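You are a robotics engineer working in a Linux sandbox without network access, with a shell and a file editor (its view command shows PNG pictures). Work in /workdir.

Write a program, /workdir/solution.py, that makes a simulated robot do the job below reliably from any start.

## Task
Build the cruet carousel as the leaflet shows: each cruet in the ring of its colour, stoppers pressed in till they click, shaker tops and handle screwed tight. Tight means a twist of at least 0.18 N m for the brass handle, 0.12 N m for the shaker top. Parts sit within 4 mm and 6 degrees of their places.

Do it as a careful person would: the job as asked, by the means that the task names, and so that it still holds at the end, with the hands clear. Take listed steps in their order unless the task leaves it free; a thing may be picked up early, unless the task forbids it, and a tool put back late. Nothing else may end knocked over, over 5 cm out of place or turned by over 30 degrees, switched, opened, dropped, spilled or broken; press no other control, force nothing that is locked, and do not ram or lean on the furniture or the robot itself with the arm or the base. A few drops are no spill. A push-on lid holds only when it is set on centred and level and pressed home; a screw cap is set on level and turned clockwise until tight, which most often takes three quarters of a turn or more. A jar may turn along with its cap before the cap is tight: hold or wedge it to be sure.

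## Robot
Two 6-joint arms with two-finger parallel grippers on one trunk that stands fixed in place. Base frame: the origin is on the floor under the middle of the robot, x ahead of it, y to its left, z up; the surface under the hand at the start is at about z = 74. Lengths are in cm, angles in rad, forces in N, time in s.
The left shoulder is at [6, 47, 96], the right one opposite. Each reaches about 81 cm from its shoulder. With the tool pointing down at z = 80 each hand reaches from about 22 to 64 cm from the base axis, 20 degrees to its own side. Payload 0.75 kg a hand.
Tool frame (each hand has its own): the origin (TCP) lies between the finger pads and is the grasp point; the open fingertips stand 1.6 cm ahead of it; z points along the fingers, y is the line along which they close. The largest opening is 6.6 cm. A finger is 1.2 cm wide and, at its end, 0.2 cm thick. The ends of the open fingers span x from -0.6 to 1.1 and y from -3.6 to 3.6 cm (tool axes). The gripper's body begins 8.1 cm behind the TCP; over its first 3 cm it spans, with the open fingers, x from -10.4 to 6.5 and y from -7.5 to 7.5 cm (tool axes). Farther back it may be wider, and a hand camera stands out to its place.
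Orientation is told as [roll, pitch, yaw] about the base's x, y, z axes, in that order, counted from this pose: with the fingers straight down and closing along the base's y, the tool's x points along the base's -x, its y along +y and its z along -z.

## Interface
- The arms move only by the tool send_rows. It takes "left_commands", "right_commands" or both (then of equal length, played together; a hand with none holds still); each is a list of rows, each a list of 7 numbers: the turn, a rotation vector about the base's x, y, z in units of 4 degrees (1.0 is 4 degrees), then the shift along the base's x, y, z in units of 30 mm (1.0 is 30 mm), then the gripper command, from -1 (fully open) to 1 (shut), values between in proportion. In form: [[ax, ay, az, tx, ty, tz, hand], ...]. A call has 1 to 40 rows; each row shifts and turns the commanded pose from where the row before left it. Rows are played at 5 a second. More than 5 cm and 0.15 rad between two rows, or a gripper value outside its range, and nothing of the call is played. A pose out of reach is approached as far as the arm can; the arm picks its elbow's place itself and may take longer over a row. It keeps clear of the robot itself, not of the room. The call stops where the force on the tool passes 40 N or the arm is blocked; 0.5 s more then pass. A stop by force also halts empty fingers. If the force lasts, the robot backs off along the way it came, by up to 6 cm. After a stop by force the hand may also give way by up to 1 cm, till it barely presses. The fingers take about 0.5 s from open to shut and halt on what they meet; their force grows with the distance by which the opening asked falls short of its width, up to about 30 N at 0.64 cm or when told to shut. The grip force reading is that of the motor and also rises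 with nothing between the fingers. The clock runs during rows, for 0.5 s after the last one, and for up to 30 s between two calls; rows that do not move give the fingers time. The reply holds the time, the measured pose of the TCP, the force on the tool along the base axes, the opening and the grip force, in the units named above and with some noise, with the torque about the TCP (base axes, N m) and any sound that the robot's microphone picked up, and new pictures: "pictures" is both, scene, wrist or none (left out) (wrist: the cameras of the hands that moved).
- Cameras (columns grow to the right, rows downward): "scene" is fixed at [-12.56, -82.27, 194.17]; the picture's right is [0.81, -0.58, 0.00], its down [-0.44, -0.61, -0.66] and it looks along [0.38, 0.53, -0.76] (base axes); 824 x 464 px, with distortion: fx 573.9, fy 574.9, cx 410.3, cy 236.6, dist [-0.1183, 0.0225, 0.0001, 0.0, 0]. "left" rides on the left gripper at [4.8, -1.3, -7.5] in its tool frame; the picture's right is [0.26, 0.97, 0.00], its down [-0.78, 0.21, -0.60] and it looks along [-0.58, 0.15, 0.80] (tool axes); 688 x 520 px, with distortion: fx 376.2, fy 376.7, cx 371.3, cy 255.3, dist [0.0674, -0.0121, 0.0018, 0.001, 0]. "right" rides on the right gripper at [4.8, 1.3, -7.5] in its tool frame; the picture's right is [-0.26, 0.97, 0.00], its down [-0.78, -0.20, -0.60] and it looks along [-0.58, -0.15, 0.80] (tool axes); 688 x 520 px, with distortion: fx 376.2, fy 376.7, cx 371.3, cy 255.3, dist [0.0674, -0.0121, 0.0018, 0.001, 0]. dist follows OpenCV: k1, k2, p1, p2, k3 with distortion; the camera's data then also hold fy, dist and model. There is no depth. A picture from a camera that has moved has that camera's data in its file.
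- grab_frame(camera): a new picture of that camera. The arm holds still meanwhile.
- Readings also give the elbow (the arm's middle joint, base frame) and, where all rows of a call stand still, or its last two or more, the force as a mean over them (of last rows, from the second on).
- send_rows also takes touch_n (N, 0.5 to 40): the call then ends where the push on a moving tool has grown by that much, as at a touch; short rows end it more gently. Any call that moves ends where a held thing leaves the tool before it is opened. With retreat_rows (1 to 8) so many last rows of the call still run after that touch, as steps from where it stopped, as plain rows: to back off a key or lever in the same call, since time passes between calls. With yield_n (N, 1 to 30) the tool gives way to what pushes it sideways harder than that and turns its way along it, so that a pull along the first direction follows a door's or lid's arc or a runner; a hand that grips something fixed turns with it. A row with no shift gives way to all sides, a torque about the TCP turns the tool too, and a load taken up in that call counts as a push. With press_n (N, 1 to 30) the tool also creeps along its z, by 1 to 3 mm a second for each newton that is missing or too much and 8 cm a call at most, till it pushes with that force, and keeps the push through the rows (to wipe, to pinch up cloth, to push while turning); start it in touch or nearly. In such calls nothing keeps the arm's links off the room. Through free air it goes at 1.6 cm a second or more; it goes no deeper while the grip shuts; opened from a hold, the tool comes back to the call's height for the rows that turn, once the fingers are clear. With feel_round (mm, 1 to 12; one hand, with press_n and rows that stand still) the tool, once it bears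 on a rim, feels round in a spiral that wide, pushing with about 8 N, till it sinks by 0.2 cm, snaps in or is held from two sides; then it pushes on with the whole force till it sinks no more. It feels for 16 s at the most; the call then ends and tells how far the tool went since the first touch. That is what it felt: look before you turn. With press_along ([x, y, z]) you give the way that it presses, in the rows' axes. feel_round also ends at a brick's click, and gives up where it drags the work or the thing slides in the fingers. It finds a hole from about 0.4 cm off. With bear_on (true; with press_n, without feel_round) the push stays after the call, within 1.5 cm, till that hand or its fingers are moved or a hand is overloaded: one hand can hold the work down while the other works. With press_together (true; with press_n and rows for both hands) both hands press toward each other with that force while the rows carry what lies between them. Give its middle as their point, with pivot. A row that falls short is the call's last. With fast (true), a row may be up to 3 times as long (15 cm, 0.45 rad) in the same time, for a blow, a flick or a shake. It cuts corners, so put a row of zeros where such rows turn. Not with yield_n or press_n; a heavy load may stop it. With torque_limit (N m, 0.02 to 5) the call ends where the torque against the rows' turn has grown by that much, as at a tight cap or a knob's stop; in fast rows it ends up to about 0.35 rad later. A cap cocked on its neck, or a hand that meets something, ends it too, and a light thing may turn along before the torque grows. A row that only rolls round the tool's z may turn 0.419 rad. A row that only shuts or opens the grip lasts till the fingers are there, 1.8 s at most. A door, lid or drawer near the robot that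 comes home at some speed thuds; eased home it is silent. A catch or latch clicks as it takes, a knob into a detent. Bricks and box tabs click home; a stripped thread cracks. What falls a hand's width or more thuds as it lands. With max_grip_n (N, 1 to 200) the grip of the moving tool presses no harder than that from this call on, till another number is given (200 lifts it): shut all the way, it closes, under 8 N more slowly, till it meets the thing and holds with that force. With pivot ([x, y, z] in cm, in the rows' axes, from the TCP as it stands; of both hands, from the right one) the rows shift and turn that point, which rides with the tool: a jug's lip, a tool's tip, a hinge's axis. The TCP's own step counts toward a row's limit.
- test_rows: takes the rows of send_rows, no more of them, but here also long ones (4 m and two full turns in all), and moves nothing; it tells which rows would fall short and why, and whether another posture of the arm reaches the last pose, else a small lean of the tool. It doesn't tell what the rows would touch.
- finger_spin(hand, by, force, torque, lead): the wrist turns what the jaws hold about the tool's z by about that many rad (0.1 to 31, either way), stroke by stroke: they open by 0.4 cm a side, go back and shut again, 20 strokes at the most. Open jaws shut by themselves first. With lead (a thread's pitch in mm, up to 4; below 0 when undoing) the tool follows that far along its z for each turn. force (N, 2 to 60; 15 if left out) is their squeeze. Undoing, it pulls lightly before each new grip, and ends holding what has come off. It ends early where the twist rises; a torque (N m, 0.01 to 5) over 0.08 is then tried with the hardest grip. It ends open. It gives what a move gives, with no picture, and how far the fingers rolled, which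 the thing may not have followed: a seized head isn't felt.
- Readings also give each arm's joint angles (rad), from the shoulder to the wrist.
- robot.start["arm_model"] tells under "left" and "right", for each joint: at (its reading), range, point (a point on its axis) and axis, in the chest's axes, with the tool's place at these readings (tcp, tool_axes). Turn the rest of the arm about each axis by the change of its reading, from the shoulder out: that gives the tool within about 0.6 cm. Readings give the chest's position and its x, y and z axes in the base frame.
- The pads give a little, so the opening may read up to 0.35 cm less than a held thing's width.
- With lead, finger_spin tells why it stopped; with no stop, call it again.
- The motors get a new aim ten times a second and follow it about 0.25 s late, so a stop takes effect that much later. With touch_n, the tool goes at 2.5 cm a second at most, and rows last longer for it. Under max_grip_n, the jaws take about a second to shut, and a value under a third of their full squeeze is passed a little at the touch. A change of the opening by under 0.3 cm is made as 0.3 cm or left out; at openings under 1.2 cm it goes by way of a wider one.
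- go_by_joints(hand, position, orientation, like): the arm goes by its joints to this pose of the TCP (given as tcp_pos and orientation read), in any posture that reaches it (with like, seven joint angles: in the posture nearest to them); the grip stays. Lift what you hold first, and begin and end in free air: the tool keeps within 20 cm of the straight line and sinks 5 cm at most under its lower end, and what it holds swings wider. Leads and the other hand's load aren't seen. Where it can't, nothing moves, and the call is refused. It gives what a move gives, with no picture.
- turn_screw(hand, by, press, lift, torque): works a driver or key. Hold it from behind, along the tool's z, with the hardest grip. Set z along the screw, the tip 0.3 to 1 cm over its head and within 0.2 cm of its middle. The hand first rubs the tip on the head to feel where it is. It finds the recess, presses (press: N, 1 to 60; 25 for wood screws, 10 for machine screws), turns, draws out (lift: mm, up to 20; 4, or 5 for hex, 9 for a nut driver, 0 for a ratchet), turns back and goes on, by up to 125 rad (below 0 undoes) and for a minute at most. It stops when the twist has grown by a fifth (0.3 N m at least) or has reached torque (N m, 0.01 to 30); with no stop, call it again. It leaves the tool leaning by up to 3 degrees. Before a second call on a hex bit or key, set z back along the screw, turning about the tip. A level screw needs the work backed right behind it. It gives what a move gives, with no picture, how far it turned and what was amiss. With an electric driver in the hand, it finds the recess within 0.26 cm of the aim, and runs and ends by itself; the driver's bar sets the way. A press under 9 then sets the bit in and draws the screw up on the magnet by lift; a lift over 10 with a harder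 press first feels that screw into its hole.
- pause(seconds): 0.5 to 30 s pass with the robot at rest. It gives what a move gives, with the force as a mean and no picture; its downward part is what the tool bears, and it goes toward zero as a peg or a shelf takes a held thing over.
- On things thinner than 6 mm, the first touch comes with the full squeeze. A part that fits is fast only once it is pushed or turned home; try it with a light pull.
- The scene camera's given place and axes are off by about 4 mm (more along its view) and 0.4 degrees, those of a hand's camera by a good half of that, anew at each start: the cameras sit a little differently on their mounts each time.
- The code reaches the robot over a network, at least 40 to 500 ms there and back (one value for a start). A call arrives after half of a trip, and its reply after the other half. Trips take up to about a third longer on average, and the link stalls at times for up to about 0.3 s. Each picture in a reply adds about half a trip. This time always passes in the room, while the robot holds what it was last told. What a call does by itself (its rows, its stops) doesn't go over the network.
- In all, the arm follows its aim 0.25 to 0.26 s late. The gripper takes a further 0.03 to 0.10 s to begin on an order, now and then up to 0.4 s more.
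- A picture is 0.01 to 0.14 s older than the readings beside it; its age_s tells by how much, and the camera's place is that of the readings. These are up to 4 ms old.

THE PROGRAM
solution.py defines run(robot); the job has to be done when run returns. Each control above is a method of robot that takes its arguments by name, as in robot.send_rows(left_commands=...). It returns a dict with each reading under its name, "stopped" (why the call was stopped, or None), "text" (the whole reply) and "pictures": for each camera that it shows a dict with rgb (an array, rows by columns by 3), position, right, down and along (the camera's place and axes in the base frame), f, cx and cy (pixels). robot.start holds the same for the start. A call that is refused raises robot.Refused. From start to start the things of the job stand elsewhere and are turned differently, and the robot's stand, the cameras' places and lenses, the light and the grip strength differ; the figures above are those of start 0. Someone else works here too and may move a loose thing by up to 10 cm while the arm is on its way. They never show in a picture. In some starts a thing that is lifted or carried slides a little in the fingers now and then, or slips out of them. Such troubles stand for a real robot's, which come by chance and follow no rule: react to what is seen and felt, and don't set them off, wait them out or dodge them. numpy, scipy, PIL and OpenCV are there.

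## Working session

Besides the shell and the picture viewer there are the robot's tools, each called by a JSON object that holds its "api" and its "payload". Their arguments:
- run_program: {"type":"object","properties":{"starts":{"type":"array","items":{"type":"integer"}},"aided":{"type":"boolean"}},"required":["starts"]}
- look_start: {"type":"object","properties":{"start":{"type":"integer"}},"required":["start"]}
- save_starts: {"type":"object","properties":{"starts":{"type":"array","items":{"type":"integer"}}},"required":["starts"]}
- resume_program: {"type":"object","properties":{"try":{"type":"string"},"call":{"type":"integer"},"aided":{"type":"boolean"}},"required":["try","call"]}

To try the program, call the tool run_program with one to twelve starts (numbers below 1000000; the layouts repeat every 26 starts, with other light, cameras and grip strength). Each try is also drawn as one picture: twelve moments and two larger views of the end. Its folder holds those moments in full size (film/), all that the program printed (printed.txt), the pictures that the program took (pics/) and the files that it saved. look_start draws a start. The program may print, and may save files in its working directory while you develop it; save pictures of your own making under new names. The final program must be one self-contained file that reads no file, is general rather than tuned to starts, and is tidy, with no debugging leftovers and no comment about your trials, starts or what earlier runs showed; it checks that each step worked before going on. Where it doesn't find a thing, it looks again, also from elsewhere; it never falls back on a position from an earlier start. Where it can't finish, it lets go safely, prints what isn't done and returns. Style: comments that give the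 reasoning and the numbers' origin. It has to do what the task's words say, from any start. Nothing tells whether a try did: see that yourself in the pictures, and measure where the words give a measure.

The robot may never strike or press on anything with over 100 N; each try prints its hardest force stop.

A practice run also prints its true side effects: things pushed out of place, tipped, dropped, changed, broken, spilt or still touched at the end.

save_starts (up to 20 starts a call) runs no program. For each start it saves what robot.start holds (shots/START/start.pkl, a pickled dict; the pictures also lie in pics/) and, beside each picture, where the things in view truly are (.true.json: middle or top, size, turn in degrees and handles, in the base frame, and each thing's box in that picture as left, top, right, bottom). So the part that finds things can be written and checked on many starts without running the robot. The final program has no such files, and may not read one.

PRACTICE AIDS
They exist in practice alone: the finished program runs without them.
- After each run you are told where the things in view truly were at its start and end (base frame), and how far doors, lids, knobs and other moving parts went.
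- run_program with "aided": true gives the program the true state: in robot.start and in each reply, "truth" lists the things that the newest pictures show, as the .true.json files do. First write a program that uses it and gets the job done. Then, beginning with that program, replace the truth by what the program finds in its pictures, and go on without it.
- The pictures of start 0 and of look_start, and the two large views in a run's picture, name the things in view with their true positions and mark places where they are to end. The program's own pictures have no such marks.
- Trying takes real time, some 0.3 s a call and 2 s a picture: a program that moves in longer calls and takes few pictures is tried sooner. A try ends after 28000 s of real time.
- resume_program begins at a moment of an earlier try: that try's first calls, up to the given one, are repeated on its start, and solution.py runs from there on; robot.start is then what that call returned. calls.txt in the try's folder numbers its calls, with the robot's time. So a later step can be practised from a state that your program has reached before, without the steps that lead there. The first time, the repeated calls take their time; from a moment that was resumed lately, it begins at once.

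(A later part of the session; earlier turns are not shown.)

```bash
cd /workdir; cat src/a_kin.py src/g_arm.py
```

```text
import itertools
import math

import cv2
import numpy as np
from scipy import sparse
from scipy.optimize import linear_sum_assignment
from scipy.spatial import ConvexHull, cKDTree
from scipy.spatial.transform import Rotation

X_AXIS, Y_AXIS, UP = np.eye(3)
TOOL_DOWN = np.diag([-1.0, 1.0, -1.0])  # tool axes at roll = pitch = yaw = 0


def turn(vector):
    """Rotation matrix of a rotation vector."""
    return cv2.Rodrigues(np.asarray(vector, float))[0]


def turn_of(matrix):
    """Rotation vector of a rotation matrix."""
    return Rotation.from_matrix(matrix).as_rotvec()


def skew(v):
    """Cross-product matrices of an array of vectors."""
    m = np.zeros(v.shape[:-1] + (3, 3))
    m[..., 0, 1], m[..., 0, 2], m[..., 1, 2] = -v[..., 2], v[..., 1], -v[..., 0]
    return m - np.swapaxes(m, -1, -2)


def unit(v):
    return v / np.maximum(np.linalg.norm(v, axis=-1, keepdims=True), 1e-9)


def wrap(angle):
    return (angle + math.pi) % (2 * math.pi) - math.pi


def heading(angle):
    return np.array([math.cos(angle), math.sin(angle), 0.0])


def attitude(yaw, lean=0.0):
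    """Tool axes with the fingers leaning from the vertical towards the heading yaw.

    The line along which the fingers close stays level, so an upright part is gripped square.
    """
    return turn(UP * yaw) @ turn([0.0, -lean, 0.0]) @ TOOL_DOWN


class Pose:
    """A place p (cm) and axes R (columns)."""

    def __init__(self, p, R=None):
        self.p = np.array(p, float)
        self.R = np.eye(3) if R is None else np.array(R, float)

    def __matmul__(self, other):
        return Pose(self.p + self.R @ other.p, self.R @ other.R)

    def inverse(self):
        return Pose(-self.R.T @ self.p, self.R.T)

    def apply(self, points):
        return np.asarray(points) @ self.R.T + self.p

    def local(self, points):
        return (np.asarray(points) - self.p) @ self.R

    def shifted(self, by):
        return Pose(self.p + by, self.R)

    def moved(self, twist):
        """Shifted by twist[:3] and turned about its own origin by twist[3:] (base axes)."""
        return Pose(self.p + twist[:3], turn(twist[3:]) @ self.R)

    def twist_to(self, other):
        return np.r_[other.p - self.p, turn_of(other.R @ self.R.T)]

    def tilt(self):
        return math.acos(min(1.0, self.R[2, 2]))


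class Chain:
    """One arm's geometry, and the errors of its readings once they are calibrated.

    The errors are a constant offset in each joint, a small shift and turn of the hand camera on
    its mount, and a small shift and tilt of the arm's base.
    """

    JOINTS = [0, 1, 3, 4, 5, 6]  # the third of the seven readings is a fixed dummy
    # Their spread before calibration (cm, rad), from the robot's description: "2 to 6 degrees" at the
    # wrist, "some millimetres" in place, and 0.2 cm and 0.2 degrees for the camera, more along its view.
    SPREAD = np.r_[[0.015] * 3, [0.05] * 3, 0.17, 0.17, 0.33, [0.003] * 3, [0.5] * 3, [0.006] * 2]

    def __init__(self, start, side):
        model = start["arm_model"][side]
        chest = Pose(start["chest position"])
        self.axes = unit(np.array(model["axis"], float)[self.JOINTS])
        self.points = chest.apply(np.array(model["point"], float)[self.JOINTS])
        self.tool = Pose(chest.apply(model["tcp"]), Rotation.from_matrix(np.array(model["tool_axes"]).T).as_matrix())
        self.limits = np.array(model["range"])[self.JOINTS]
        # Refer everything to the posture with all joints at zero: the arm straight up.
        self.tool, self.axes, self.points = self.frames(-np.array(model["at"])[self.JOINTS])
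        self.shoulder = self.points[1]
        self.errors = np.zeros(len(self.SPREAD))
        self.white = np.full(3, 255.0)  # what its camera reads for a white surface

    def frames(self, q):
        """The tool's pose and each joint's axis and point at the joint angles q."""
        at = Pose(np.zeros(3))
        axes, points = [], []
        for axis, point, angle in zip(self.axes, self.points, q):
            axes.append(at.R @ axis)
            points.append(at.apply(point))
            R = turn(axis * angle)
            at = at @ Pose(point - R @ point, R)
        return at @ self.tool, np.array(axes), np.array(points)

    def jacobian(self, q, point=None):
        tool, axes, points = self.frames(q)
        return np.r_[np.cross(axes, (tool.p if point is None else point) - points).T, axes.T]

    def solve(self, pose):
        """Joint angles (elbow up, wrist bent down) for a tool pose; None if out of reach."""
        upper, fore = self.points[2] - self.shoulder, self.points[4] - self.points[2]
        a, b = np.linalg.norm(upper), np.linalg.norm(fore)
        w = pose.p - pose.R[:, 2] * np.linalg.norm(self.tool.p - self.points[4]) - self.shoulder
        d = np.linalg.norm(w)
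        if not 12.0 < d < a + b:
            return None
        crank = math.atan2(upper[0], upper[2])
        bend = math.acos((d * d - a * a - b * b) / (2 * a * b))
        swing = math.atan2(w[1], w[0])
        lift = math.atan2(math.hypot(w[0], w[1]), w[2]) - math.atan2(b * math.sin(bend), a + b * math.cos(bend))
        M = (turn(UP * swing) @ turn([0.0, lift + bend, 0.0])).T @ pose.R
        q = np.array([swing, lift - crank, bend + crank, math.atan2(M[1, 2], M[0, 2]),
                      math.acos(np.clip(M[2, 2], -1, 1)), math.atan2(M[2, 1], -M[2, 0])])
        q *= np.round(self.axes.sum(axis=1))  # the left arm counts some joints the other way
        for _ in range(2):  # the model's axes are not exactly square: polish
            q = q + np.linalg.lstsq(self.jacobian(q), self.frames(q)[0].twist_to(pose), rcond=1e-4)[0]
        return q

    def base(self):
        """The rigid motion that takes the arm from where it should stand to where it does."""
        R = turn([*self.errors[15:17], 0.0])
        return Pose(self.errors[12:15] + self.shoulder - R @ self.shoulder, R)

    def true_pose(self, q):
        return self.base() @ self.frames(q + self.errors[:6])[0]

    def correction(self, q):
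        """The rigid motion that takes the hand from where it is read to where it is."""
        return self.true_pose(q) @ self.frames(q)[0].inverse()


FULL_OPENING = 6.6
WRIST_REACH = 59.2  # shoulder to wrist; the arm is straight at 60.6, and steers badly just before


class Trouble(Exception):
    """A step did not go as planned."""


class Slipped(Trouble):
    """A part has left the hand."""


def row(twist, grip):
    """A row of send_rows: turns count in 4 degrees, shifts in 3 cm."""
    return [float(x) for x in np.r_[np.degrees(twist[3:]) / 4, twist[:3] / 3, grip]]


class Link:
    """The line to the robot; keeps the newest readings and notes when a click is heard."""

    def __init__(self, robot):
        self.robot = robot
        self.reply = dict(robot.start)
        self.clicked = False

    def call(self, name, **arguments):
        try:
            answer = getattr(self.robot, name)(**arguments)
        except self.robot.Refused as refusal:
            raise Trouble("the robot refused: %s" % refusal) from refusal
        self.reply.update(answer)
        sounds = " ".join(line for line in answer["text"].splitlines() if line.startswith("heard"))
        self.clicked |= "snap" in sounds or "click" in sounds
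        return answer

    def send(self, rows_by_arm, **options):
        """Plays rows, 40 at a call, for one hand or both; returns why they were stopped, or None."""
        length = max(len(rows) for rows in rows_by_arm.values())
        for first in range(0, length, 40):
            commands = {arm.side + "_commands": (rows + arm.still(length - len(rows)))[first:first + 40]
                        for arm, rows in rows_by_arm.items()}
            if self.call("send_rows", **commands, **options)["stopped"]:
                for arm in rows_by_arm:  # after a stop the command is the measured pose
                    arm.slack, arm.strain = np.zeros(6), np.zeros(6)
                break
        return self.reply["stopped"]


class Arm:
    """Moves one hand to true poses, in spite of reading errors and joint friction."""

    # A joint follows its command only once that leads by PLAY, and then pushes by STIFF (N m per rad)
    # for each further lead. Both are from comparing commands with readings.
    PLAY = np.radians([0.2, 0.65, 0.25, 0.2, 0.25, 0.3])
    STIFF = np.array([43.0, 265.0, 227.0, 10.4, 37.0, 10.4])
    RUN = np.radians([0.7, 1.6, 0.8, 1.0, 1.0, 1.5])  # a run well beyond the play

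    def __init__(self, link, side):
        self.link, self.side = link, side
        self.sign = 1.0 if side == "left" else -1.0
        self.chain = Chain(link.reply, side)
        self.eye = np.array([4.8, -1.3 * self.sign, -7.5])  # its camera, in tool axes
        self.slack = np.zeros(6)  # how far each joint's command is thought to lead it
        self.strain = np.zeros(6)  # and how much farther, since something is in the hand's way
        self.aim = None
        self.grip = -1.0
        self.held, self.hold, self.width = None, None, 0.0  # the part in the hand, its pose in tool axes, its width

    def reading(self, name):
        return self.link.reply[self.side + "_" + name]

    @property
    def opening(self):
        return float(self.reading("grip_width"))

    def read_pose(self):
        return Pose(self.reading("tcp_pos"), Rotation.from_euler("xyz", self.reading("orientation")).as_matrix() @ TOOL_DOWN)

    def joints(self):
        """Read joint angles, sharpened by the tool's pose, which is told more finely."""
        q = np.array(self.reading("joint angles"))[Chain.JOINTS]
        miss = self.chain.frames(q)[0].twist_to(self.read_pose())
        J = self.chain.jacobian(q) * np.array([1, 1, 1, 20, 20, 20])[:, None]
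        return q + np.linalg.solve(J.T @ J + 0.5 * np.eye(6), J.T @ (miss * [1, 1, 1, 20, 20, 20]))

    def pose(self):
        return self.chain.correction(self.joints()) @ self.read_pose()

    def held_pose(self):
        return self.pose() @ self.hold

    def bearing(self, point):
        """The heading from the shoulder to a point."""
        return math.atan2(point[1] - self.chain.shoulder[1], point[0] - self.chain.shoulder[0])

    def distance(self, points):
        """The level distance from the shoulder."""
        return np.linalg.norm(points[..., :2] - self.chain.shoulder[:2], axis=-1)

    def reach_left(self, pose):
        """How much nearer than its limit the wrist is for this pose (cm)."""
        wrist = pose.p - pose.R[:, 2] * np.linalg.norm(self.chain.tool.p - self.chain.points[4])
        return WRIST_REACH - np.linalg.norm(wrist - self.chain.shoulder - self.chain.errors[12:15])

    def within_reach(self, pose):
        """The pose, drawn in towards the shoulder as far as is needed."""
        while self.reach_left(pose) < 0 and self.distance(pose.p) > 20.0:
            pose = pose.shifted(-0.3 * heading(self.bearing(pose.p)))
        return pose

    def joints_for(self, pose):
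        """The joint readings at which the hand truly has this pose; None if it can't."""
        q = self.chain.solve(self.chain.base().inverse() @ pose) if self.reach_left(pose) > -0.9 else None
        if q is None:
            return None
        q = q - self.chain.errors[:6]
        inside = (q > self.chain.limits[:, 0] + 0.04) & (q < self.chain.limits[:, 1] - 0.04)
        return q if inside.all() and q[4] > 0.12 else None

    def turns_through(self, poses):
        """Whether the hand can go through these poses without a joint meeting its limit."""
        path = [self.joints_for(pose) for pose in poses[::4] + poses[-1:]]
        return all(q is not None for q in path) and np.abs(np.diff(path, axis=0)).max() < 1.5

    def must_reach(self, pose):
        q = self.joints_for(pose)
        if q is None:
            raise Trouble("the %s hand can't reach %s" % (self.side, np.round(pose.p, 1)))
        return q

    def way(self, start, goal, pace):
        """Joint angles a row apart from start to goal, with gentle ends and at most pace cm a row.

        The wrist's joints turn evenly, so they never pass a limit. The fingertips go straight but
        for a bend round the shoulder, so the way is in reach if both its ends are.
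        """
        a, b = self.chain.true_pose(start).p, self.chain.true_pose(goal).p
        centre, swing = self.chain.shoulder * [1, 1, 0], wrap(self.bearing(b) - self.bearing(a))
        rows = max(np.linalg.norm(b - a) / pace, np.linalg.norm(goal - start) / 0.13)
        ramp = min(2, int(rows / 2))
        steps = np.r_[np.arange(1, ramp + 1) / (ramp + 1), np.ones(max(1, math.ceil(rows - ramp)))]
        steps = np.r_[steps, steps[:ramp][::-1]]
        path = []
        for share in np.cumsum(steps) / steps.sum():
            point = centre + turn(UP * swing * share) @ ((1 - share) * (a - centre) + share * turn(-UP * swing) @ (b - centre))
            q = start + (goal - start) * share
            for _ in range(2):
                J = self.chain.jacobian(q)[:3, :3]
                q[:3] += np.linalg.solve(J.T @ J + 10.0 * np.eye(3), J.T @ (point - self.chain.true_pose(q).p))
            path.append(q)
        return path

    def path_through(self, goals, pace):
        """The way through several joint postures; it halts a row at each, as the arm would cut the corner."""
        path = [self.joints()]
        for goal in goals:
            path += self.way(path[-1], goal, pace) + [goal]
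        return path[1:-1]

    def still(self, count):
        return [row(np.zeros(6), self.grip)] * count

    def rows_for(self, path):
        """Rows that take the joints along path, each joint's command leading it by its play."""
        q = self.joints()
        command = self.chain.frames(q + self.slack + self.strain)[0]
        rows, self.strain, self.aim = [], np.zeros(6), path[-1]
        for aim in path:
            # A joint that has hardly anything to do is left in its friction.
            urge = np.clip(np.abs(aim - q) / np.radians(0.12) - 0.25, 0, 1)
            self.slack = self.slack + urge * (np.sign(aim - q) * self.PLAY - self.slack)
            q, target = aim, self.chain.frames(aim + self.slack)[0]
            twist = command.twist_to(target)
            pieces = math.ceil(max(np.linalg.norm(twist[:3]) / 4.9, np.linalg.norm(twist[3:]) / 0.147, 1e-9))
            rows += [row(twist / pieces, self.grip)] * pieces
            command = target
        return rows

    def play(self, rows, **options):
        """Sends rows and makes sure that what the hand held is still in it."""
        stopped = self.link.send({self: rows}, **options)
        if self.held and stopped:
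            self.link.send({self: self.still(2)})  # gives empty fingers the time to shut
        if self.held and self.has_lost():
            raise Slipped("the %s slipped out of the hand" % self.held.kind)
        return stopped

    def has_lost(self):
        return self.opening < self.width - 0.7

    def follow(self, poses):
        """Goes to the first of some poses that lie close together, and on through the others, a row each."""
        path = [self.must_reach(pose) for pose in poses]
        stopped = self.play(self.rows_for(self.way(self.joints(), path[0], 0.5) + path[1:]))
        if stopped:
            raise Trouble(stopped)

    def move(self, *goals, pace=4.0):
        """A move through free air."""
        stopped = self.play(self.rows_for(self.path_through([self.must_reach(goal) for goal in goals], pace)))
        if stopped:
            raise Trouble(stopped)

    def approach(self, goal, pace):
        """Comes to goal from 1.5 cm above, on a last run in which every joint slides one way.

        Joints that have no part in coming down still go by more than their play, so that they all
        stop the same distance behind their commands each time.
        """
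        q = self.must_reach(goal)
        down = np.linalg.lstsq(self.chain.jacobian(q), np.r_[-1.5 * UP, 0, 0, 0], rcond=1e-4)[0]
        run = np.where(np.abs(down) > 0.0015, np.sign(down), 1.0) * np.maximum(np.abs(down), self.RUN)
        path = self.path_through([q - run], pace)
        stopped = self.play(self.rows_for(path + [q - run * share for share in (1.0, 0.65, 0.3, 0.0)]))
        if stopped:
            raise Trouble(stopped)

    def line_up(self, goal, tolerance):
        """Approaches goal again and again, till friction leaves the held part or the fingertips close enough to it."""
        point = self.hold.p if self.held else UP * TIP_Z
        for count in range(2, 9):
            self.approach(goal, pace=1.5)
            if np.linalg.norm((self.pose().apply(point) - goal.apply(point))[:2]) < tolerance:
                break
            # Chance and a steady error both play in: aim off by a shrinking share of each miss.
            self.strain = (1 - 1 / count) * (self.aim - self.joints())

    def push(self, goal, pace=0.5, **options):
        """Moves to a goal that something may keep the hand from."""
        stopped = self.play(self.rows_for(self.way(self.joints(), self.must_reach(goal), pace)), **options)
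        if not stopped:
            self.strain = self.aim - self.joints()
        return stopped

    def lower(self, goal, pace, **options):
        """Like push, but from free air: there only friction has kept the hand off its aim, so that is made up for."""
        self.strain = np.zeros(6)
        return self.push(goal, pace, **options)

    def bear(self, poses, force, **options):
        """Goes through poses, a row each, while pushing on what is there with force (N, base axes).

        Simply aiming deeper would make the soft arm skid outward by half as much. Instead each
        joint's command leads by its own share of the load, so the push is straight.
        """
        path = [q + self.chain.jacobian(q)[:3].T @ force / 100 / self.STIFF for q in map(self.must_reach, poses)]
        before = self.joints() + self.strain
        ramp = [before + (path[0] - before) * share for share in (0.33, 0.67)]
        stopped = self.play(self.rows_for(ramp + path) + self.still(2), **options)
        if not stopped:
            self.strain = self.aim - self.joints()
        return stopped

    def relax(self):
        """Takes the command back to where the hand is, so that it does not jump on letting go."""
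        q = self.joints()
        twist = self.chain.frames(q + self.slack + self.strain)[0].twist_to(self.chain.frames(q)[0])
        self.slack, self.strain = np.zeros(6), np.zeros(6)
        self.link.send({self: [row(twist / 3, self.grip)] * 3})

    def ask_opening(self, width):
        """Sets the opening that the next rows ask for."""
        self.grip = float(np.clip(1 - 2 * width / FULL_OPENING, -1, 1))

    def set_opening(self, width):
        self.ask_opening(width)
        self.link.send({self: self.still(1)})

    def shut(self, force):
        self.grip = 1.0
        self.link.send({self: self.still(1)}, max_grip_n=force)
        self.width = self.opening

    def facing(self, target, distance, yaw, lean):
        """The pose at which the camera sees target from that distance, between the fingertips."""
        R = attitude(yaw, lean)
        return Pose(target - R @ (self.eye + distance * unit(np.array([0.0, 0.0, 2.5]) - self.eye)), R)

    def holding_at(self, point, R, axis=UP):
        """The pose nearest to the axes R at which the held part is at point, along axis."""
        own = R @ self.hold.R[:, 2]
        tip = np.cross(own, axis)
        R = turn(unit(tip) * math.atan2(np.linalg.norm(tip), own @ axis)) @ R
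        return Pose(point - R @ self.hold.p, R)

    def look(self):
        picture = self.link.call("grab_frame", camera=self.side)["pictures"][self.side]
        return View(picture, self.chain, self.joints(), self.read_pose(), self.opening)
```

```bash
cd /workdir; cat src/h_plan.py src/i_work.py src/j_scout.py
```

```text
# Per kind: the width gripped, the lowest height on the part that a fingertip may come to, and the
# height at which it is best gripped (cm above its underside).
GRIPS = {
    "foot": (1.2, 2.0, 3.4),
    "cage": (2.8, 1.15, 1.5),
    "ball": (2.0, 0.7, 1.0),
    "platter": (3.38, 1.3, 2.4),
    "collar": (2.8, 0.13, 0.5),
    "handle": (2.5, 4.2, 5.25),
    "pepper": (4.0, 2.0, 3.3),
    "salt": (4.0, 2.0, 3.3),
    "chilli": (4.0, 2.2, 3.5),
    "vinegar": (4.0, 2.4, 3.7),
    "soy": (4.0, 2.4, 3.7),
    "lid": (1.38, 1.45, 2.05),
    "stopper": (2.2, 1.1, 1.7),
    "top": (3.32, 0.3, 0.9),
}


def grip_pose(kind, lean, x=PAD_X):
    """The tool's pose in a part's own axes when it holds the part with this lean, at x across the pads."""
    _, lowest, best = GRIPS[kind]
    corner = 0.6 * abs(math.sin(lean))  # a leaning fingertip dips by half its width
    depth = float(np.clip((best - lowest - corner) / math.cos(lean), 0.2, TIP_Z))
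    R = attitude(0.0, lean)
    return Pose(UP * (lowest + corner + depth * math.cos(lean)) - R @ [x, 0.0, TIP_Z - depth], R)


def side_grip(kind, lean):
    """Like grip_pose, for turning a part over: the fingertips keep 2 mm off the ground, whether it lies or stands."""
    width, _, best = GRIPS[kind]
    sine, cosine = abs(math.sin(lean)), math.cos(lean)
    height = best - 0.15
    below = height if cosine > 0 else KINDS[kind][0][0].height - height
    depth = min(TIP_Z, (width / 2 - 0.2 - 0.6 * abs(cosine)) / sine, (below - 0.2 - 0.6 * sine) / max(abs(cosine), 0.01))
    R = attitude(0.0, lean)
    return Pose(UP * height - R @ [PAD_X, 0.0, TIP_Z - max(depth, 0.2)], R)


def gap(points, posts, above=1.0):
    """The least distance from points to posts (x, y, radius, top); height over a post counts above times."""
    low, high = points.min(axis=0), points.max(axis=0)
    grown = posts[:, 2:3] + 3.0
    posts = posts[((posts[:, :2] > low[:2] - grown) & (posts[:, :2] < high[:2] + grown)).all(axis=1)
                  & (posts[:, 3] > low[2] - 3.0)]
    if not len(posts):
        return 3.0
    points = points[points[:, 2] < posts[:, 3].max() + 3.0]
    beside = np.hypot(points[:, :1] - posts[:, 0], points[:, 1:2] - posts[:, 1]) - posts[:, 2]
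    over = (points[:, 2:] - posts[:, 3]) * above
    return min(3.0, float(np.where((beside > 0) & (over > 0), np.hypot(beside, over), np.maximum(beside, over)).min()))


def hand_gap(pose, opening, posts, own=None):
    """How clear the hand is of the posts; of those of the part it grips, only its body has to be.

    Fingertips may come close above a surface: heights are well known, and a touch there does no harm.
    """
    body = gap(pose.apply(BODY_POINTS), posts if own is None else np.r_[posts, own])
    return min(gap(pose.apply(finger_points(opening)), posts, above=6.0), body - 0.4)


def frames_at(point, axis=UP):
    """The axes that a part at point, along axis, can be given for gripping it, as it is round.

    For one that stands they differ in yaw. Round one that lies the fingers have to close level,
    which leaves two.
    """
    if abs(axis[2]) > 0.94:
        axis, ys = UP * np.sign(axis[2]), [heading(math.pi / 2 + k * math.pi / 12) for k in range(24)]
    else:
        ys = [sign * unit(np.cross(UP, axis)) for sign in (1.0, -1.0)]
    return [Pose(point, np.c_[np.cross(y, axis), y, axis]) for y in ys]


def frames_of(thing):
    return frames_at(thing.pose.p, thing.pose.R[:, 2])


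def best_stance(arm, frames, grip, opening, posts, own, rise):
    """Among a part's frames the one in which the hand is best off: (merit, frame).

    The hand has to reach it, also rise higher up, and to keep clear on the way down.
    """
    best = (-math.inf, None)
    for frame in frames:
        pose = frame @ grip
        left = min(arm.reach_left(pose), arm.reach_left(pose.shifted(UP * rise)))
        q = arm.joints_for(pose) if left > 0 else None
        if q is None:
            continue
        # Best are postures near the plain one, which leave the wrist room to turn either way.
        merit = 0.04 * min(left, 6.0) - 0.07 * abs(q[5]) - 0.1 * abs(q[3]) - max(0.0, 0.45 - q[4])
        if merit + 1.0 > best[0]:
            clear = min(hand_gap(pose.shifted(UP * up), opening, posts, own) for up in (0.0, 2.5))
            merit += min(clear, 0.5) + 0.5 * min(clear, 1.0) + 4.0 * min(clear - 0.25, 0.0)
            best = max(best, (merit, frame), key=lambda b: b[0])
    return best


class Plan:
    """How a part is to be moved: the arm, the grip, and the part's frames where it is taken and put."""

    def __init__(self, merit=-math.inf, arm=None, grip=None, take=None, put=None):
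        self.merit, self.arm, self.grip, self.take, self.put = merit, arm, grip, take, put

    def sound(self):
        """Whether it is in reach and touches nothing; best_stance gives about 1 for an easy stance."""
        return self.merit > -0.6


def open_for(kind):
    """The opening on the way down to a part: 8 mm to spare on each side."""
    return min(GRIPS[kind][0] + 1.6, FULL_OPENING)


RELEASE = 1.0  # the fingers open by this much to let go


OVER_TRAYS = TRAY + 9.0 + TIP_Z  # with the tool this high, the fingertips pass over the tallest loose part


class Bench:
    """What stands where, and the hands' ways between it."""

    def __init__(self, link):
        self.link = link
        self.arms = self.left, self.right = Arm(link, "left"), Arm(link, "right")
        self.observer = None
        self.forget()

    def forget(self):
        self.things, self.trays = [], []
        # As posts: the table, and the plate that the arms stand on, which ends at x = 20 with its top at 83.3.
        self.fixtures = np.array([[45.0, 0.0, 200.0, TABLE], [20.6 - 1000.0, 0.0, 1000.0, 83.5]])

    def other(self, arm):
        return self.left if arm is self.right else self.right

    def add_fixtures(self, points, radius, top):
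        self.fixtures = np.r_[self.fixtures, np.c_[points[:, :2], np.full(len(points), radius), np.zeros(len(points)) + top]]

    def posts(self, *left_out):
        held = [arm.held for arm in self.arms]
        return np.concatenate([self.fixtures] + [t.posts() for t in self.things if t not in (*held, *left_out)])

    def clearance(self, arm, pose, posts):
        """How far the hand, with what it holds, is from the posts."""
        points = [BODY_POINTS, finger_points(arm.opening if arm.held else FULL_OPENING * (1 - arm.grip) / 2)]
        if arm.held:
            points.append(arm.hold.apply(arm.held.skin()))
        return gap(pose.apply(np.concatenate(points)), posts)

    def clear_above(self, arm, pose, room=1.2):
        """The lowest pose straight above this one that leaves the hand that much room."""
        posts = self.posts()
        for rise in np.arange(0.0, 25.0, 0.5):
            if self.clearance(arm, pose.shifted(UP * rise), posts) >= room:
                break
        return pose.shifted(UP * rise)

    def rise(self, arm):
        """Lifts the hand straight up till it is clear of everything."""
        arm.move(arm.within_reach(self.clear_above(arm, arm.pose())), pace=1.2)

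    def route(self, arm, goal):
        """Poses on the way to goal: straight up, and over at the lowest height that is clear."""
        ends, posts = (arm.pose(), goal), self.posts()
        lowest = min(end.p[2] for end in ends)
        # Someone may have moved a part: the empty hand keeps above them all.
        for level in (lowest if arm.held else max(lowest, OVER_TRAYS)) + np.arange(0.0, 30.0, 1.5):
            tops = [arm.within_reach(end.shifted(UP * (level - end.p[2]))) if level > end.p[2] else end for end in ends]
            first = arm.joints() if tops[0] is ends[0] else arm.joints_for(tops[0])
            last = arm.joints_for(tops[1])
            if first is None or last is None:
                continue
            poses = [arm.chain.true_pose(q) for q in arm.way(first, last, 2.0)]
            # The arm strays by up to a centimetre on a long way, less so near its ends.
            if all(self.clearance(arm, pose, posts) > min(2.0, 0.9 + 0.3 * min(np.linalg.norm(pose.p - end.p) for end in ends))
                   for pose in poses):
                return [top for top, end in zip(tops, ends) if top is not end]
        raise Trouble("no clear way for the %s hand" % arm.side)

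    def travel(self, arm, goal):
        arm.move(*self.route(arm, goal), goal)

    def park(self, arm):
        """Takes a hand back to its own side, out of the other's way and high above the tray."""
        rest = Pose([33.0, 40.0 * arm.sign, 97.0], attitude(0.0))
        if self.observer is arm:
            self.observer = None
        if np.linalg.norm(arm.pose().p - rest.p) > 3.0:
            self.travel(arm, rest)

    def make_way(self, arm, point):
        """Parks the other hand unless it is well to its own side of a point that this one is going to."""
        other = self.other(arm)
        if (other.pose().p[1] - point[1]) * other.sign < 24.0:
            self.park(other)

    def watch(self, worker, point, poses):
        """Sets the other hand's camera to see a point from another side, while the worker is in these poses.

        One camera alone tells a distance along its view only by size.
        """
        arm, posts = self.other(worker), self.posts()
        hand = cKDTree(np.concatenate([pose.apply(np.r_[BODY_POINTS, finger_points(5.0)]) for pose in poses]))
        ring = np.array([point + heading(a) for a in np.arange(12) * math.pi / 6])
        tool, best = poses[0], (-math.inf, None)
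        arm.ask_opening(FULL_OPENING)
        for distance, lean, swing in itertools.product((27.0, 33.0), (0.55, 0.3), (0.0, 0.35, -0.35, 0.7, -0.7)):
            pose = arm.facing(point, distance, arm.bearing(point) + swing, lean)
            if arm.reach_left(pose) < 1.0 or arm.joints_for(pose) is None or self.clearance(arm, pose, posts) < 2.5:
                continue
            eye = pose.apply(arm.eye)
            hidden = [thing.blocks(ring, eye) for thing in self.things if thing is not worker.held and 2.5 < thing.away(point) < 20]
            hidden += [hull_blocks(planes, tool.local(ring), tool.local(eye), 0.1) for planes in hand_hulls(3.0)]
            apart = hand.query(pose.apply(np.r_[BODY_POINTS, finger_points(FULL_OPENING)]))[0].min()
            angle = np.linalg.norm(np.cross(unit(eye - point), unit(tool.apply(worker.eye) - point)))
            merit = (0.5 * angle - np.any(hidden, axis=0).mean() - 0.03 * distance - 0.15 * abs(swing) + min(0.0, apart - 5.0)
                     - 0.01 * np.linalg.norm(pose.p - arm.pose().p))
            best = max(best, (merit, pose), key=lambda b: b[0])
        if best[0] < -3.0:
            return self.park(arm)
        if np.linalg.norm(best[1].p - arm.pose().p) > 1.5:
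            if (worker.pose().p[1] - best[1].p[1]) * worker.sign < 21.0:
                self.park(worker)
            self.travel(arm, best[1])
        self.observer = arm

    def views(self, arm):
        """New pictures of this hand's camera and, if it is watching, the other's."""
        views = [arm.look()]
        if self.observer is self.other(arm):
            views.append(self.observer.look())
            views[1].other_hands.append((views[0].tool, hand_hulls(arm.opening)))
        if arm.held:
            arm.held.pose = views[0].tool @ arm.hold
        return views

    def view_of(self, point, distance, swing=0.0):
        """A picture of a place from the nearer hand, as steeply from above as it reaches; [] if none does."""
        for arm in sorted(self.arms, key=lambda a: a.distance(point)):
            arm.ask_opening(FULL_OPENING)
            for lean in (-0.25, 0.0, 0.2, 0.4, 0.6, 0.8):
                pose = self.clear_above(arm, arm.facing(point, distance, arm.bearing(point) + swing, lean), 2.5)
                if arm.reach_left(pose) > 1.0 and arm.joints_for(pose) is not None:
                    self.make_way(arm, pose.p)
                    self.observer = None
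                    self.travel(arm, pose)
                    return [arm.look()]
        return []

    def plan(self, thing, frames, rise):
        """The best way to take a part and to put it into one of these frames, coming down by rise."""
        best, kind = Plan(), thing.kind
        around, own = self.posts(thing), thing.posts()
        if thing.upright() and frames[0].tilt() < 0.1:
            grips = [(grip_pose(kind, lean), lean) for lean in (0.0, 0.15, 0.3, 0.45, 0.6, 0.75, 0.9, 1.05)]
        else:  # a turn is best shared evenly between taking and putting
            even = (thing.pose.tilt() + frames[0].tilt()) / 2
            grips = [(side_grip(kind, sign * (even + more)), abs(more))
                     for more in (0.0, 0.12, -0.12, 0.3, -0.3, 0.5, -0.5) for sign in (1, -1)]
        for (grip, cost), arm in itertools.product(grips, self.arms):
            if best.merit > 2.4 - cost:  # more than any stances can give
                continue
            merit, take = best_stance(arm, frames_of(thing), grip, open_for(kind), around, own, 6.0)
            if merit + 1.25 - cost > best.merit and take:
                more, put = best_stance(arm, frames, grip, GRIPS[kind][0] + RELEASE, around, None, rise)
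                # Either stance touching something spoils the plan.
                merit = merit + more - cost + 3.0 * (min(merit, 0.0) + min(more, 0.0))
                if merit > best.merit:
                    best = Plan(merit, arm, grip, take, put)
        return best


# Where the left camera looks (x, y on the table), from how far, and the hand's yaw and lean; the right
# one does the mirror image. Each place shows from several sides, and the wrist's postures differ
# enough to tell the joints' errors apart.
SURVEY = [(40, 46, 30, 0.0, -0.1), (57, 47, 31, 0.4, 0.15), (53, 33, 31, 0.9, 0.35), (37, 24, 28, 0.5, -0.2),
          (63, 27, 33, -0.2, 0.25), (36, 36, 28, -0.6, -0.25), (46, 28, 29, -1.0, 0.0), (52, 18, 31, -1.5, 0.35),
          (64, 6, 42, -0.5, 0.6), (49, 4, 31, -0.8, 0.25), (36, 6, 31, -1.1, 0.1), (58, 14, 36, 0.0, 0.4)]
AREA = np.array([[18.0, -68.0], [84.0, 66.0]])  # all of the table that the hands can work on
DECKS = {"foot": 1.55, "cage": 1.0, "platter": 1.0}  # the discs, and how thick they are
# Shares of a part's edges that show: chance gives up to a third, and never close to a half.
LIKELY, SURE = 0.35, 0.45


class Scout:
    """Finds the parts, and what else stands on the table."""

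    def __init__(self, bench):
        self.bench = bench
        self.lost_at = None  # where a part went missing last
        self.looks = 0

    def survey(self):
        """Pictures of the whole table. The hands go through their stations in opposite order, so they never meet."""
        arms, views = self.bench.arms, []
        for stations in zip(SURVEY, SURVEY[::-1]):
            rows = {}
            for arm, (x, y, distance, yaw, lean) in zip(arms, stations):
                goal = arm.facing(np.array([x, arm.sign * y, TABLE]), distance, arm.sign * yaw, lean)
                rows[arm] = arm.rows_for(arm.path_through([arm.must_reach(goal)], 4.5))
            stopped = self.bench.link.send(rows)
            if stopped:
                raise Trouble(stopped)
            views += [arm.look() for arm in arms]
        return views

    def take_stock(self):
        """Calibrates the arms and notes what is on the table."""
        bench, chains, views = self.bench, [arm.chain for arm in self.bench.arms], self.survey()
        bench.forget()
        for chain in chains:
            pixels = [view.smooth[::6, ::6].reshape(-1, 3) for view in views if view.chain is chain]
            chain.white = np.percentile(np.concatenate(pixels), 98, axis=0)
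        tracks = feature_tracks(views)
        calibrate(views, chains, tracks)
        # The discs are large enough to be found while heights are still unsure by half a centimetre.
        chart = Chart(views, *AREA, 0.15)
        for kind in DECKS:
            rest = Pose(UP * (TABLE if kind == "foot" else TRAY))
            trials = candidates(chart, kind, rest, self.free(chart, 5.0), 2)
            shares = {t: fit([([t], (0.5, 0.5, 0, 0, 0, 0.05))], views, bench.things, (6, 4, 3))[t] for t in trials}
            if not trials:
                raise Trouble("the %s was not found" % kind)
            bench.things.append(max(trials, key=shares.get))
        calibrate(views, chains, tracks, bench.things, 5)
        self.find_trays(Chart(views, *AREA, 0.2))
        self.find_bystanders(tracks[4])
        for tray in bench.trays:  # now that it is known where they are, their corners get a look from above
            views = views + self.views_around(tray.pose.p, [(-10, 8), (11, 9), (11, -9), (-10, -8)], 31.0)
        chart = self.chart_of_table(views)
        # Those that are hardest to mistake go first, and bar their places to the others.
        for kind in ("chilli", "salt", "pepper", "soy", "vinegar", "handle", "lid", "top", "collar", "stopper", "ball"):
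            self.spot(chart, kind, COUNTS[kind])
        sharp = [thing for thing in bench.things if thing.upright() and thing.kind in (*DECKS, *CRUETS, "collar")]
        calibrate(views, chains, tracks, sharp, 4)
        for thing in bench.things:
            fit([([thing], (0.1, 0.1, 0, 0, 0, 0.02))], views, bench.things, (2,))

    def find_trays(self, chart):
        """The trays lie to the left and the right, the strip that holds the balls in the left one."""
        bench, points = self.bench, chart.points(0.0)
        for sign in (1.0, -1.0):
            score, tray = find_plate(chart, (16.7, 15.5), 1.5, 75.2, sign * points[..., 1] > 12.0)
            if score < 0.3:
                raise Trouble("the trays were not found")
            bench.trays.append(tray)
            floor = np.array([(x, y, 0.0) for x in np.linspace(-14, 14, 8) for y in np.linspace(-13, 13, 8)])
            bench.add_fixtures(tray.pose.apply(floor), 3.0, TRAY)
            bench.add_fixtures(tray.border(0.7, 0.5)[0], 0.5, 75.25)
        score, strip = find_plate(chart, (1.6, 13.5), 0.0, 75.05, bench.trays[0].outside(points) < 0)
        if score > 0.5:
            bench.add_fixtures(strip.pose.apply(np.outer(np.linspace(-12.3, 12.3, 25), [0, 1, 0])), 1.65, 75.05)

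    def find_bystanders(self, points):
        """Makes obstacles of the leaflet and whatever else carries clusters of features above the table."""
        bench = self.bench
        strange = (points[:, 2] > 76.0) & (points[:, 0] > 30.0) & (points[:, 0] < 95.0)
        for tray in bench.trays:
            strange &= tray.outside(points) > 1.0
        for thing in bench.things:
            strange &= thing.away(points) > thing.radius + 2.0
        points = points[strange]
        points = points[cKDTree(points).query_ball_point(points, 2.5, return_length=True) >= 5]
        points = points[np.argsort(-points[:, 2])]
        points = points[np.unique(np.round(points[:, :2] / 2.0), axis=0, return_index=True)[1]]
        bench.add_fixtures(points, 2.0, points[:, 2] + 1.5)

    def free(self, chart, radius, *left_out):
        """The chart's places at which a part of this radius would not overlap a known one."""
        free = np.ones((len(chart.xs), len(chart.ys)), bool)
        for thing in self.bench.things:
            if thing not in left_out:
                x, y, _ = thing.middle()
                free &= np.hypot(chart.xs[:, None] - x, chart.ys - y) > thing.radius + radius - 0.6
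        return free

    def grounds(self, chart, radius, on_decks):
        """The levels that a part may rest on, the likeliest first, each with its free places."""
        points, free = chart.points(0.0), self.free(chart, radius)
        outside = np.min([tray.outside(points) for tray in self.bench.trays], axis=0)
        grounds = [(TRAY, free & (outside < 0.5 - radius)), (TABLE, free & (outside > radius - 0.5))]
        discs = [thing for thing in self.bench.things if thing.kind in DECKS]
        for disc in discs if on_decks else ():
            grounds.append((disc.pose.p[2] + DECKS[disc.kind], self.free(chart, radius, *discs) & (disc.away(points) < disc.radius)))
        return [(level, places) for level, places in grounds if places.any()]

    def looks_right(self, thing, views):
        """Whether a thing has its kind's colour, and not rather that of a kind with the same shape."""
        if thing.kind not in COLOURS:
            return True
        colours = thing.colours(views, self.bench.things)
        gaps = {kind: colour_gap(colours, kind) for kind in COLOURS if KINDS[kind] is thing.pieces and len(colours)}
        return bool(gaps) and gaps[thing.kind] == min(gaps.values()) < 0.6

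    def spot(self, chart, kind, count, on_decks=False):
        """Adds up to count things of a kind that the chart shows and that are not yet known; returns them."""
        bench, shares = self.bench, {}
        radius = KINDS[kind][0][0].radius
        for rest, (level, free) in itertools.product(rests(kind), self.grounds(chart, radius, on_decks)):
            for thing in candidates(chart, kind, rest.shifted(UP * level), free, count + 3):
                share = fit([([thing], (0.2, 0.2, 0, 0, 0, 0.2))], chart.views, bench.things, (4, 2, 2))[thing]
                rivals = [t for t in shares if t.away(thing.middle()) < 1.5 * radius]
                if share > max([LIKELY] + [shares[t] for t in rivals]) and self.looks_right(thing, chart.views):
                    shares = {**{t: s for t, s in shares.items() if t not in rivals}, thing: share}
            if sum(share > SURE for share in shares.values()) >= count:
                break
        found = sorted(shares, key=shares.get, reverse=True)[:count]
        bench.things += found
        return found

    def chart_of_table(self, views):
        middles = np.array([tray.pose.p[:2] for tray in self.bench.trays])
        return Chart(views, middles.min(axis=0) - 24.0, middles.max(axis=0) + 22.0)

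    def views_around(self, point, offsets, distance=28.0):
        """Pictures from above of the places at these offsets from a point.

        The yaw changes from each picture to the next, so a second look never repeats the first.
        """
        views = []
        for x, y in offsets:
            place = np.array([point[0] + x, point[1] + y, TRAY])
            views += self.bench.view_of(place, distance, 0.65 * math.sin(2.0 * self.looks))
            self.looks += 1
        return views

    def searches(self, near):
        """Charts from new pictures: of the surroundings of a place, if one is given, then of the whole table."""
        views = []
        if near is not None:
            views += self.views_around(near, [(4, 0), (-4, 6), (-4, -6), (-9, 0)])
            yield Chart(views, near[:2] - 16.0, near[:2] + 16.0)
        left, right = (tray.pose.p for tray in self.bench.trays)
        for middle in (left, (left + right) / 2, right):
            views += self.views_around(middle, [(7, 8), (-13, 8), (-4, 0), (-13, -8), (7, -8)])
        yield self.chart_of_table(views)

    def miss(self, thing):
        self.bench.things.remove(thing)
        self.lost_at = thing.middle()

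    def find(self, kinds):
        """Searches for one more part for each entry of a list of kinds."""
        for chart in self.searches(self.lost_at) if kinds else ():
            kinds = [kind for kind in kinds if not self.spot(chart, kind, 1, on_decks=True)]
            if not kinds:
                break
```

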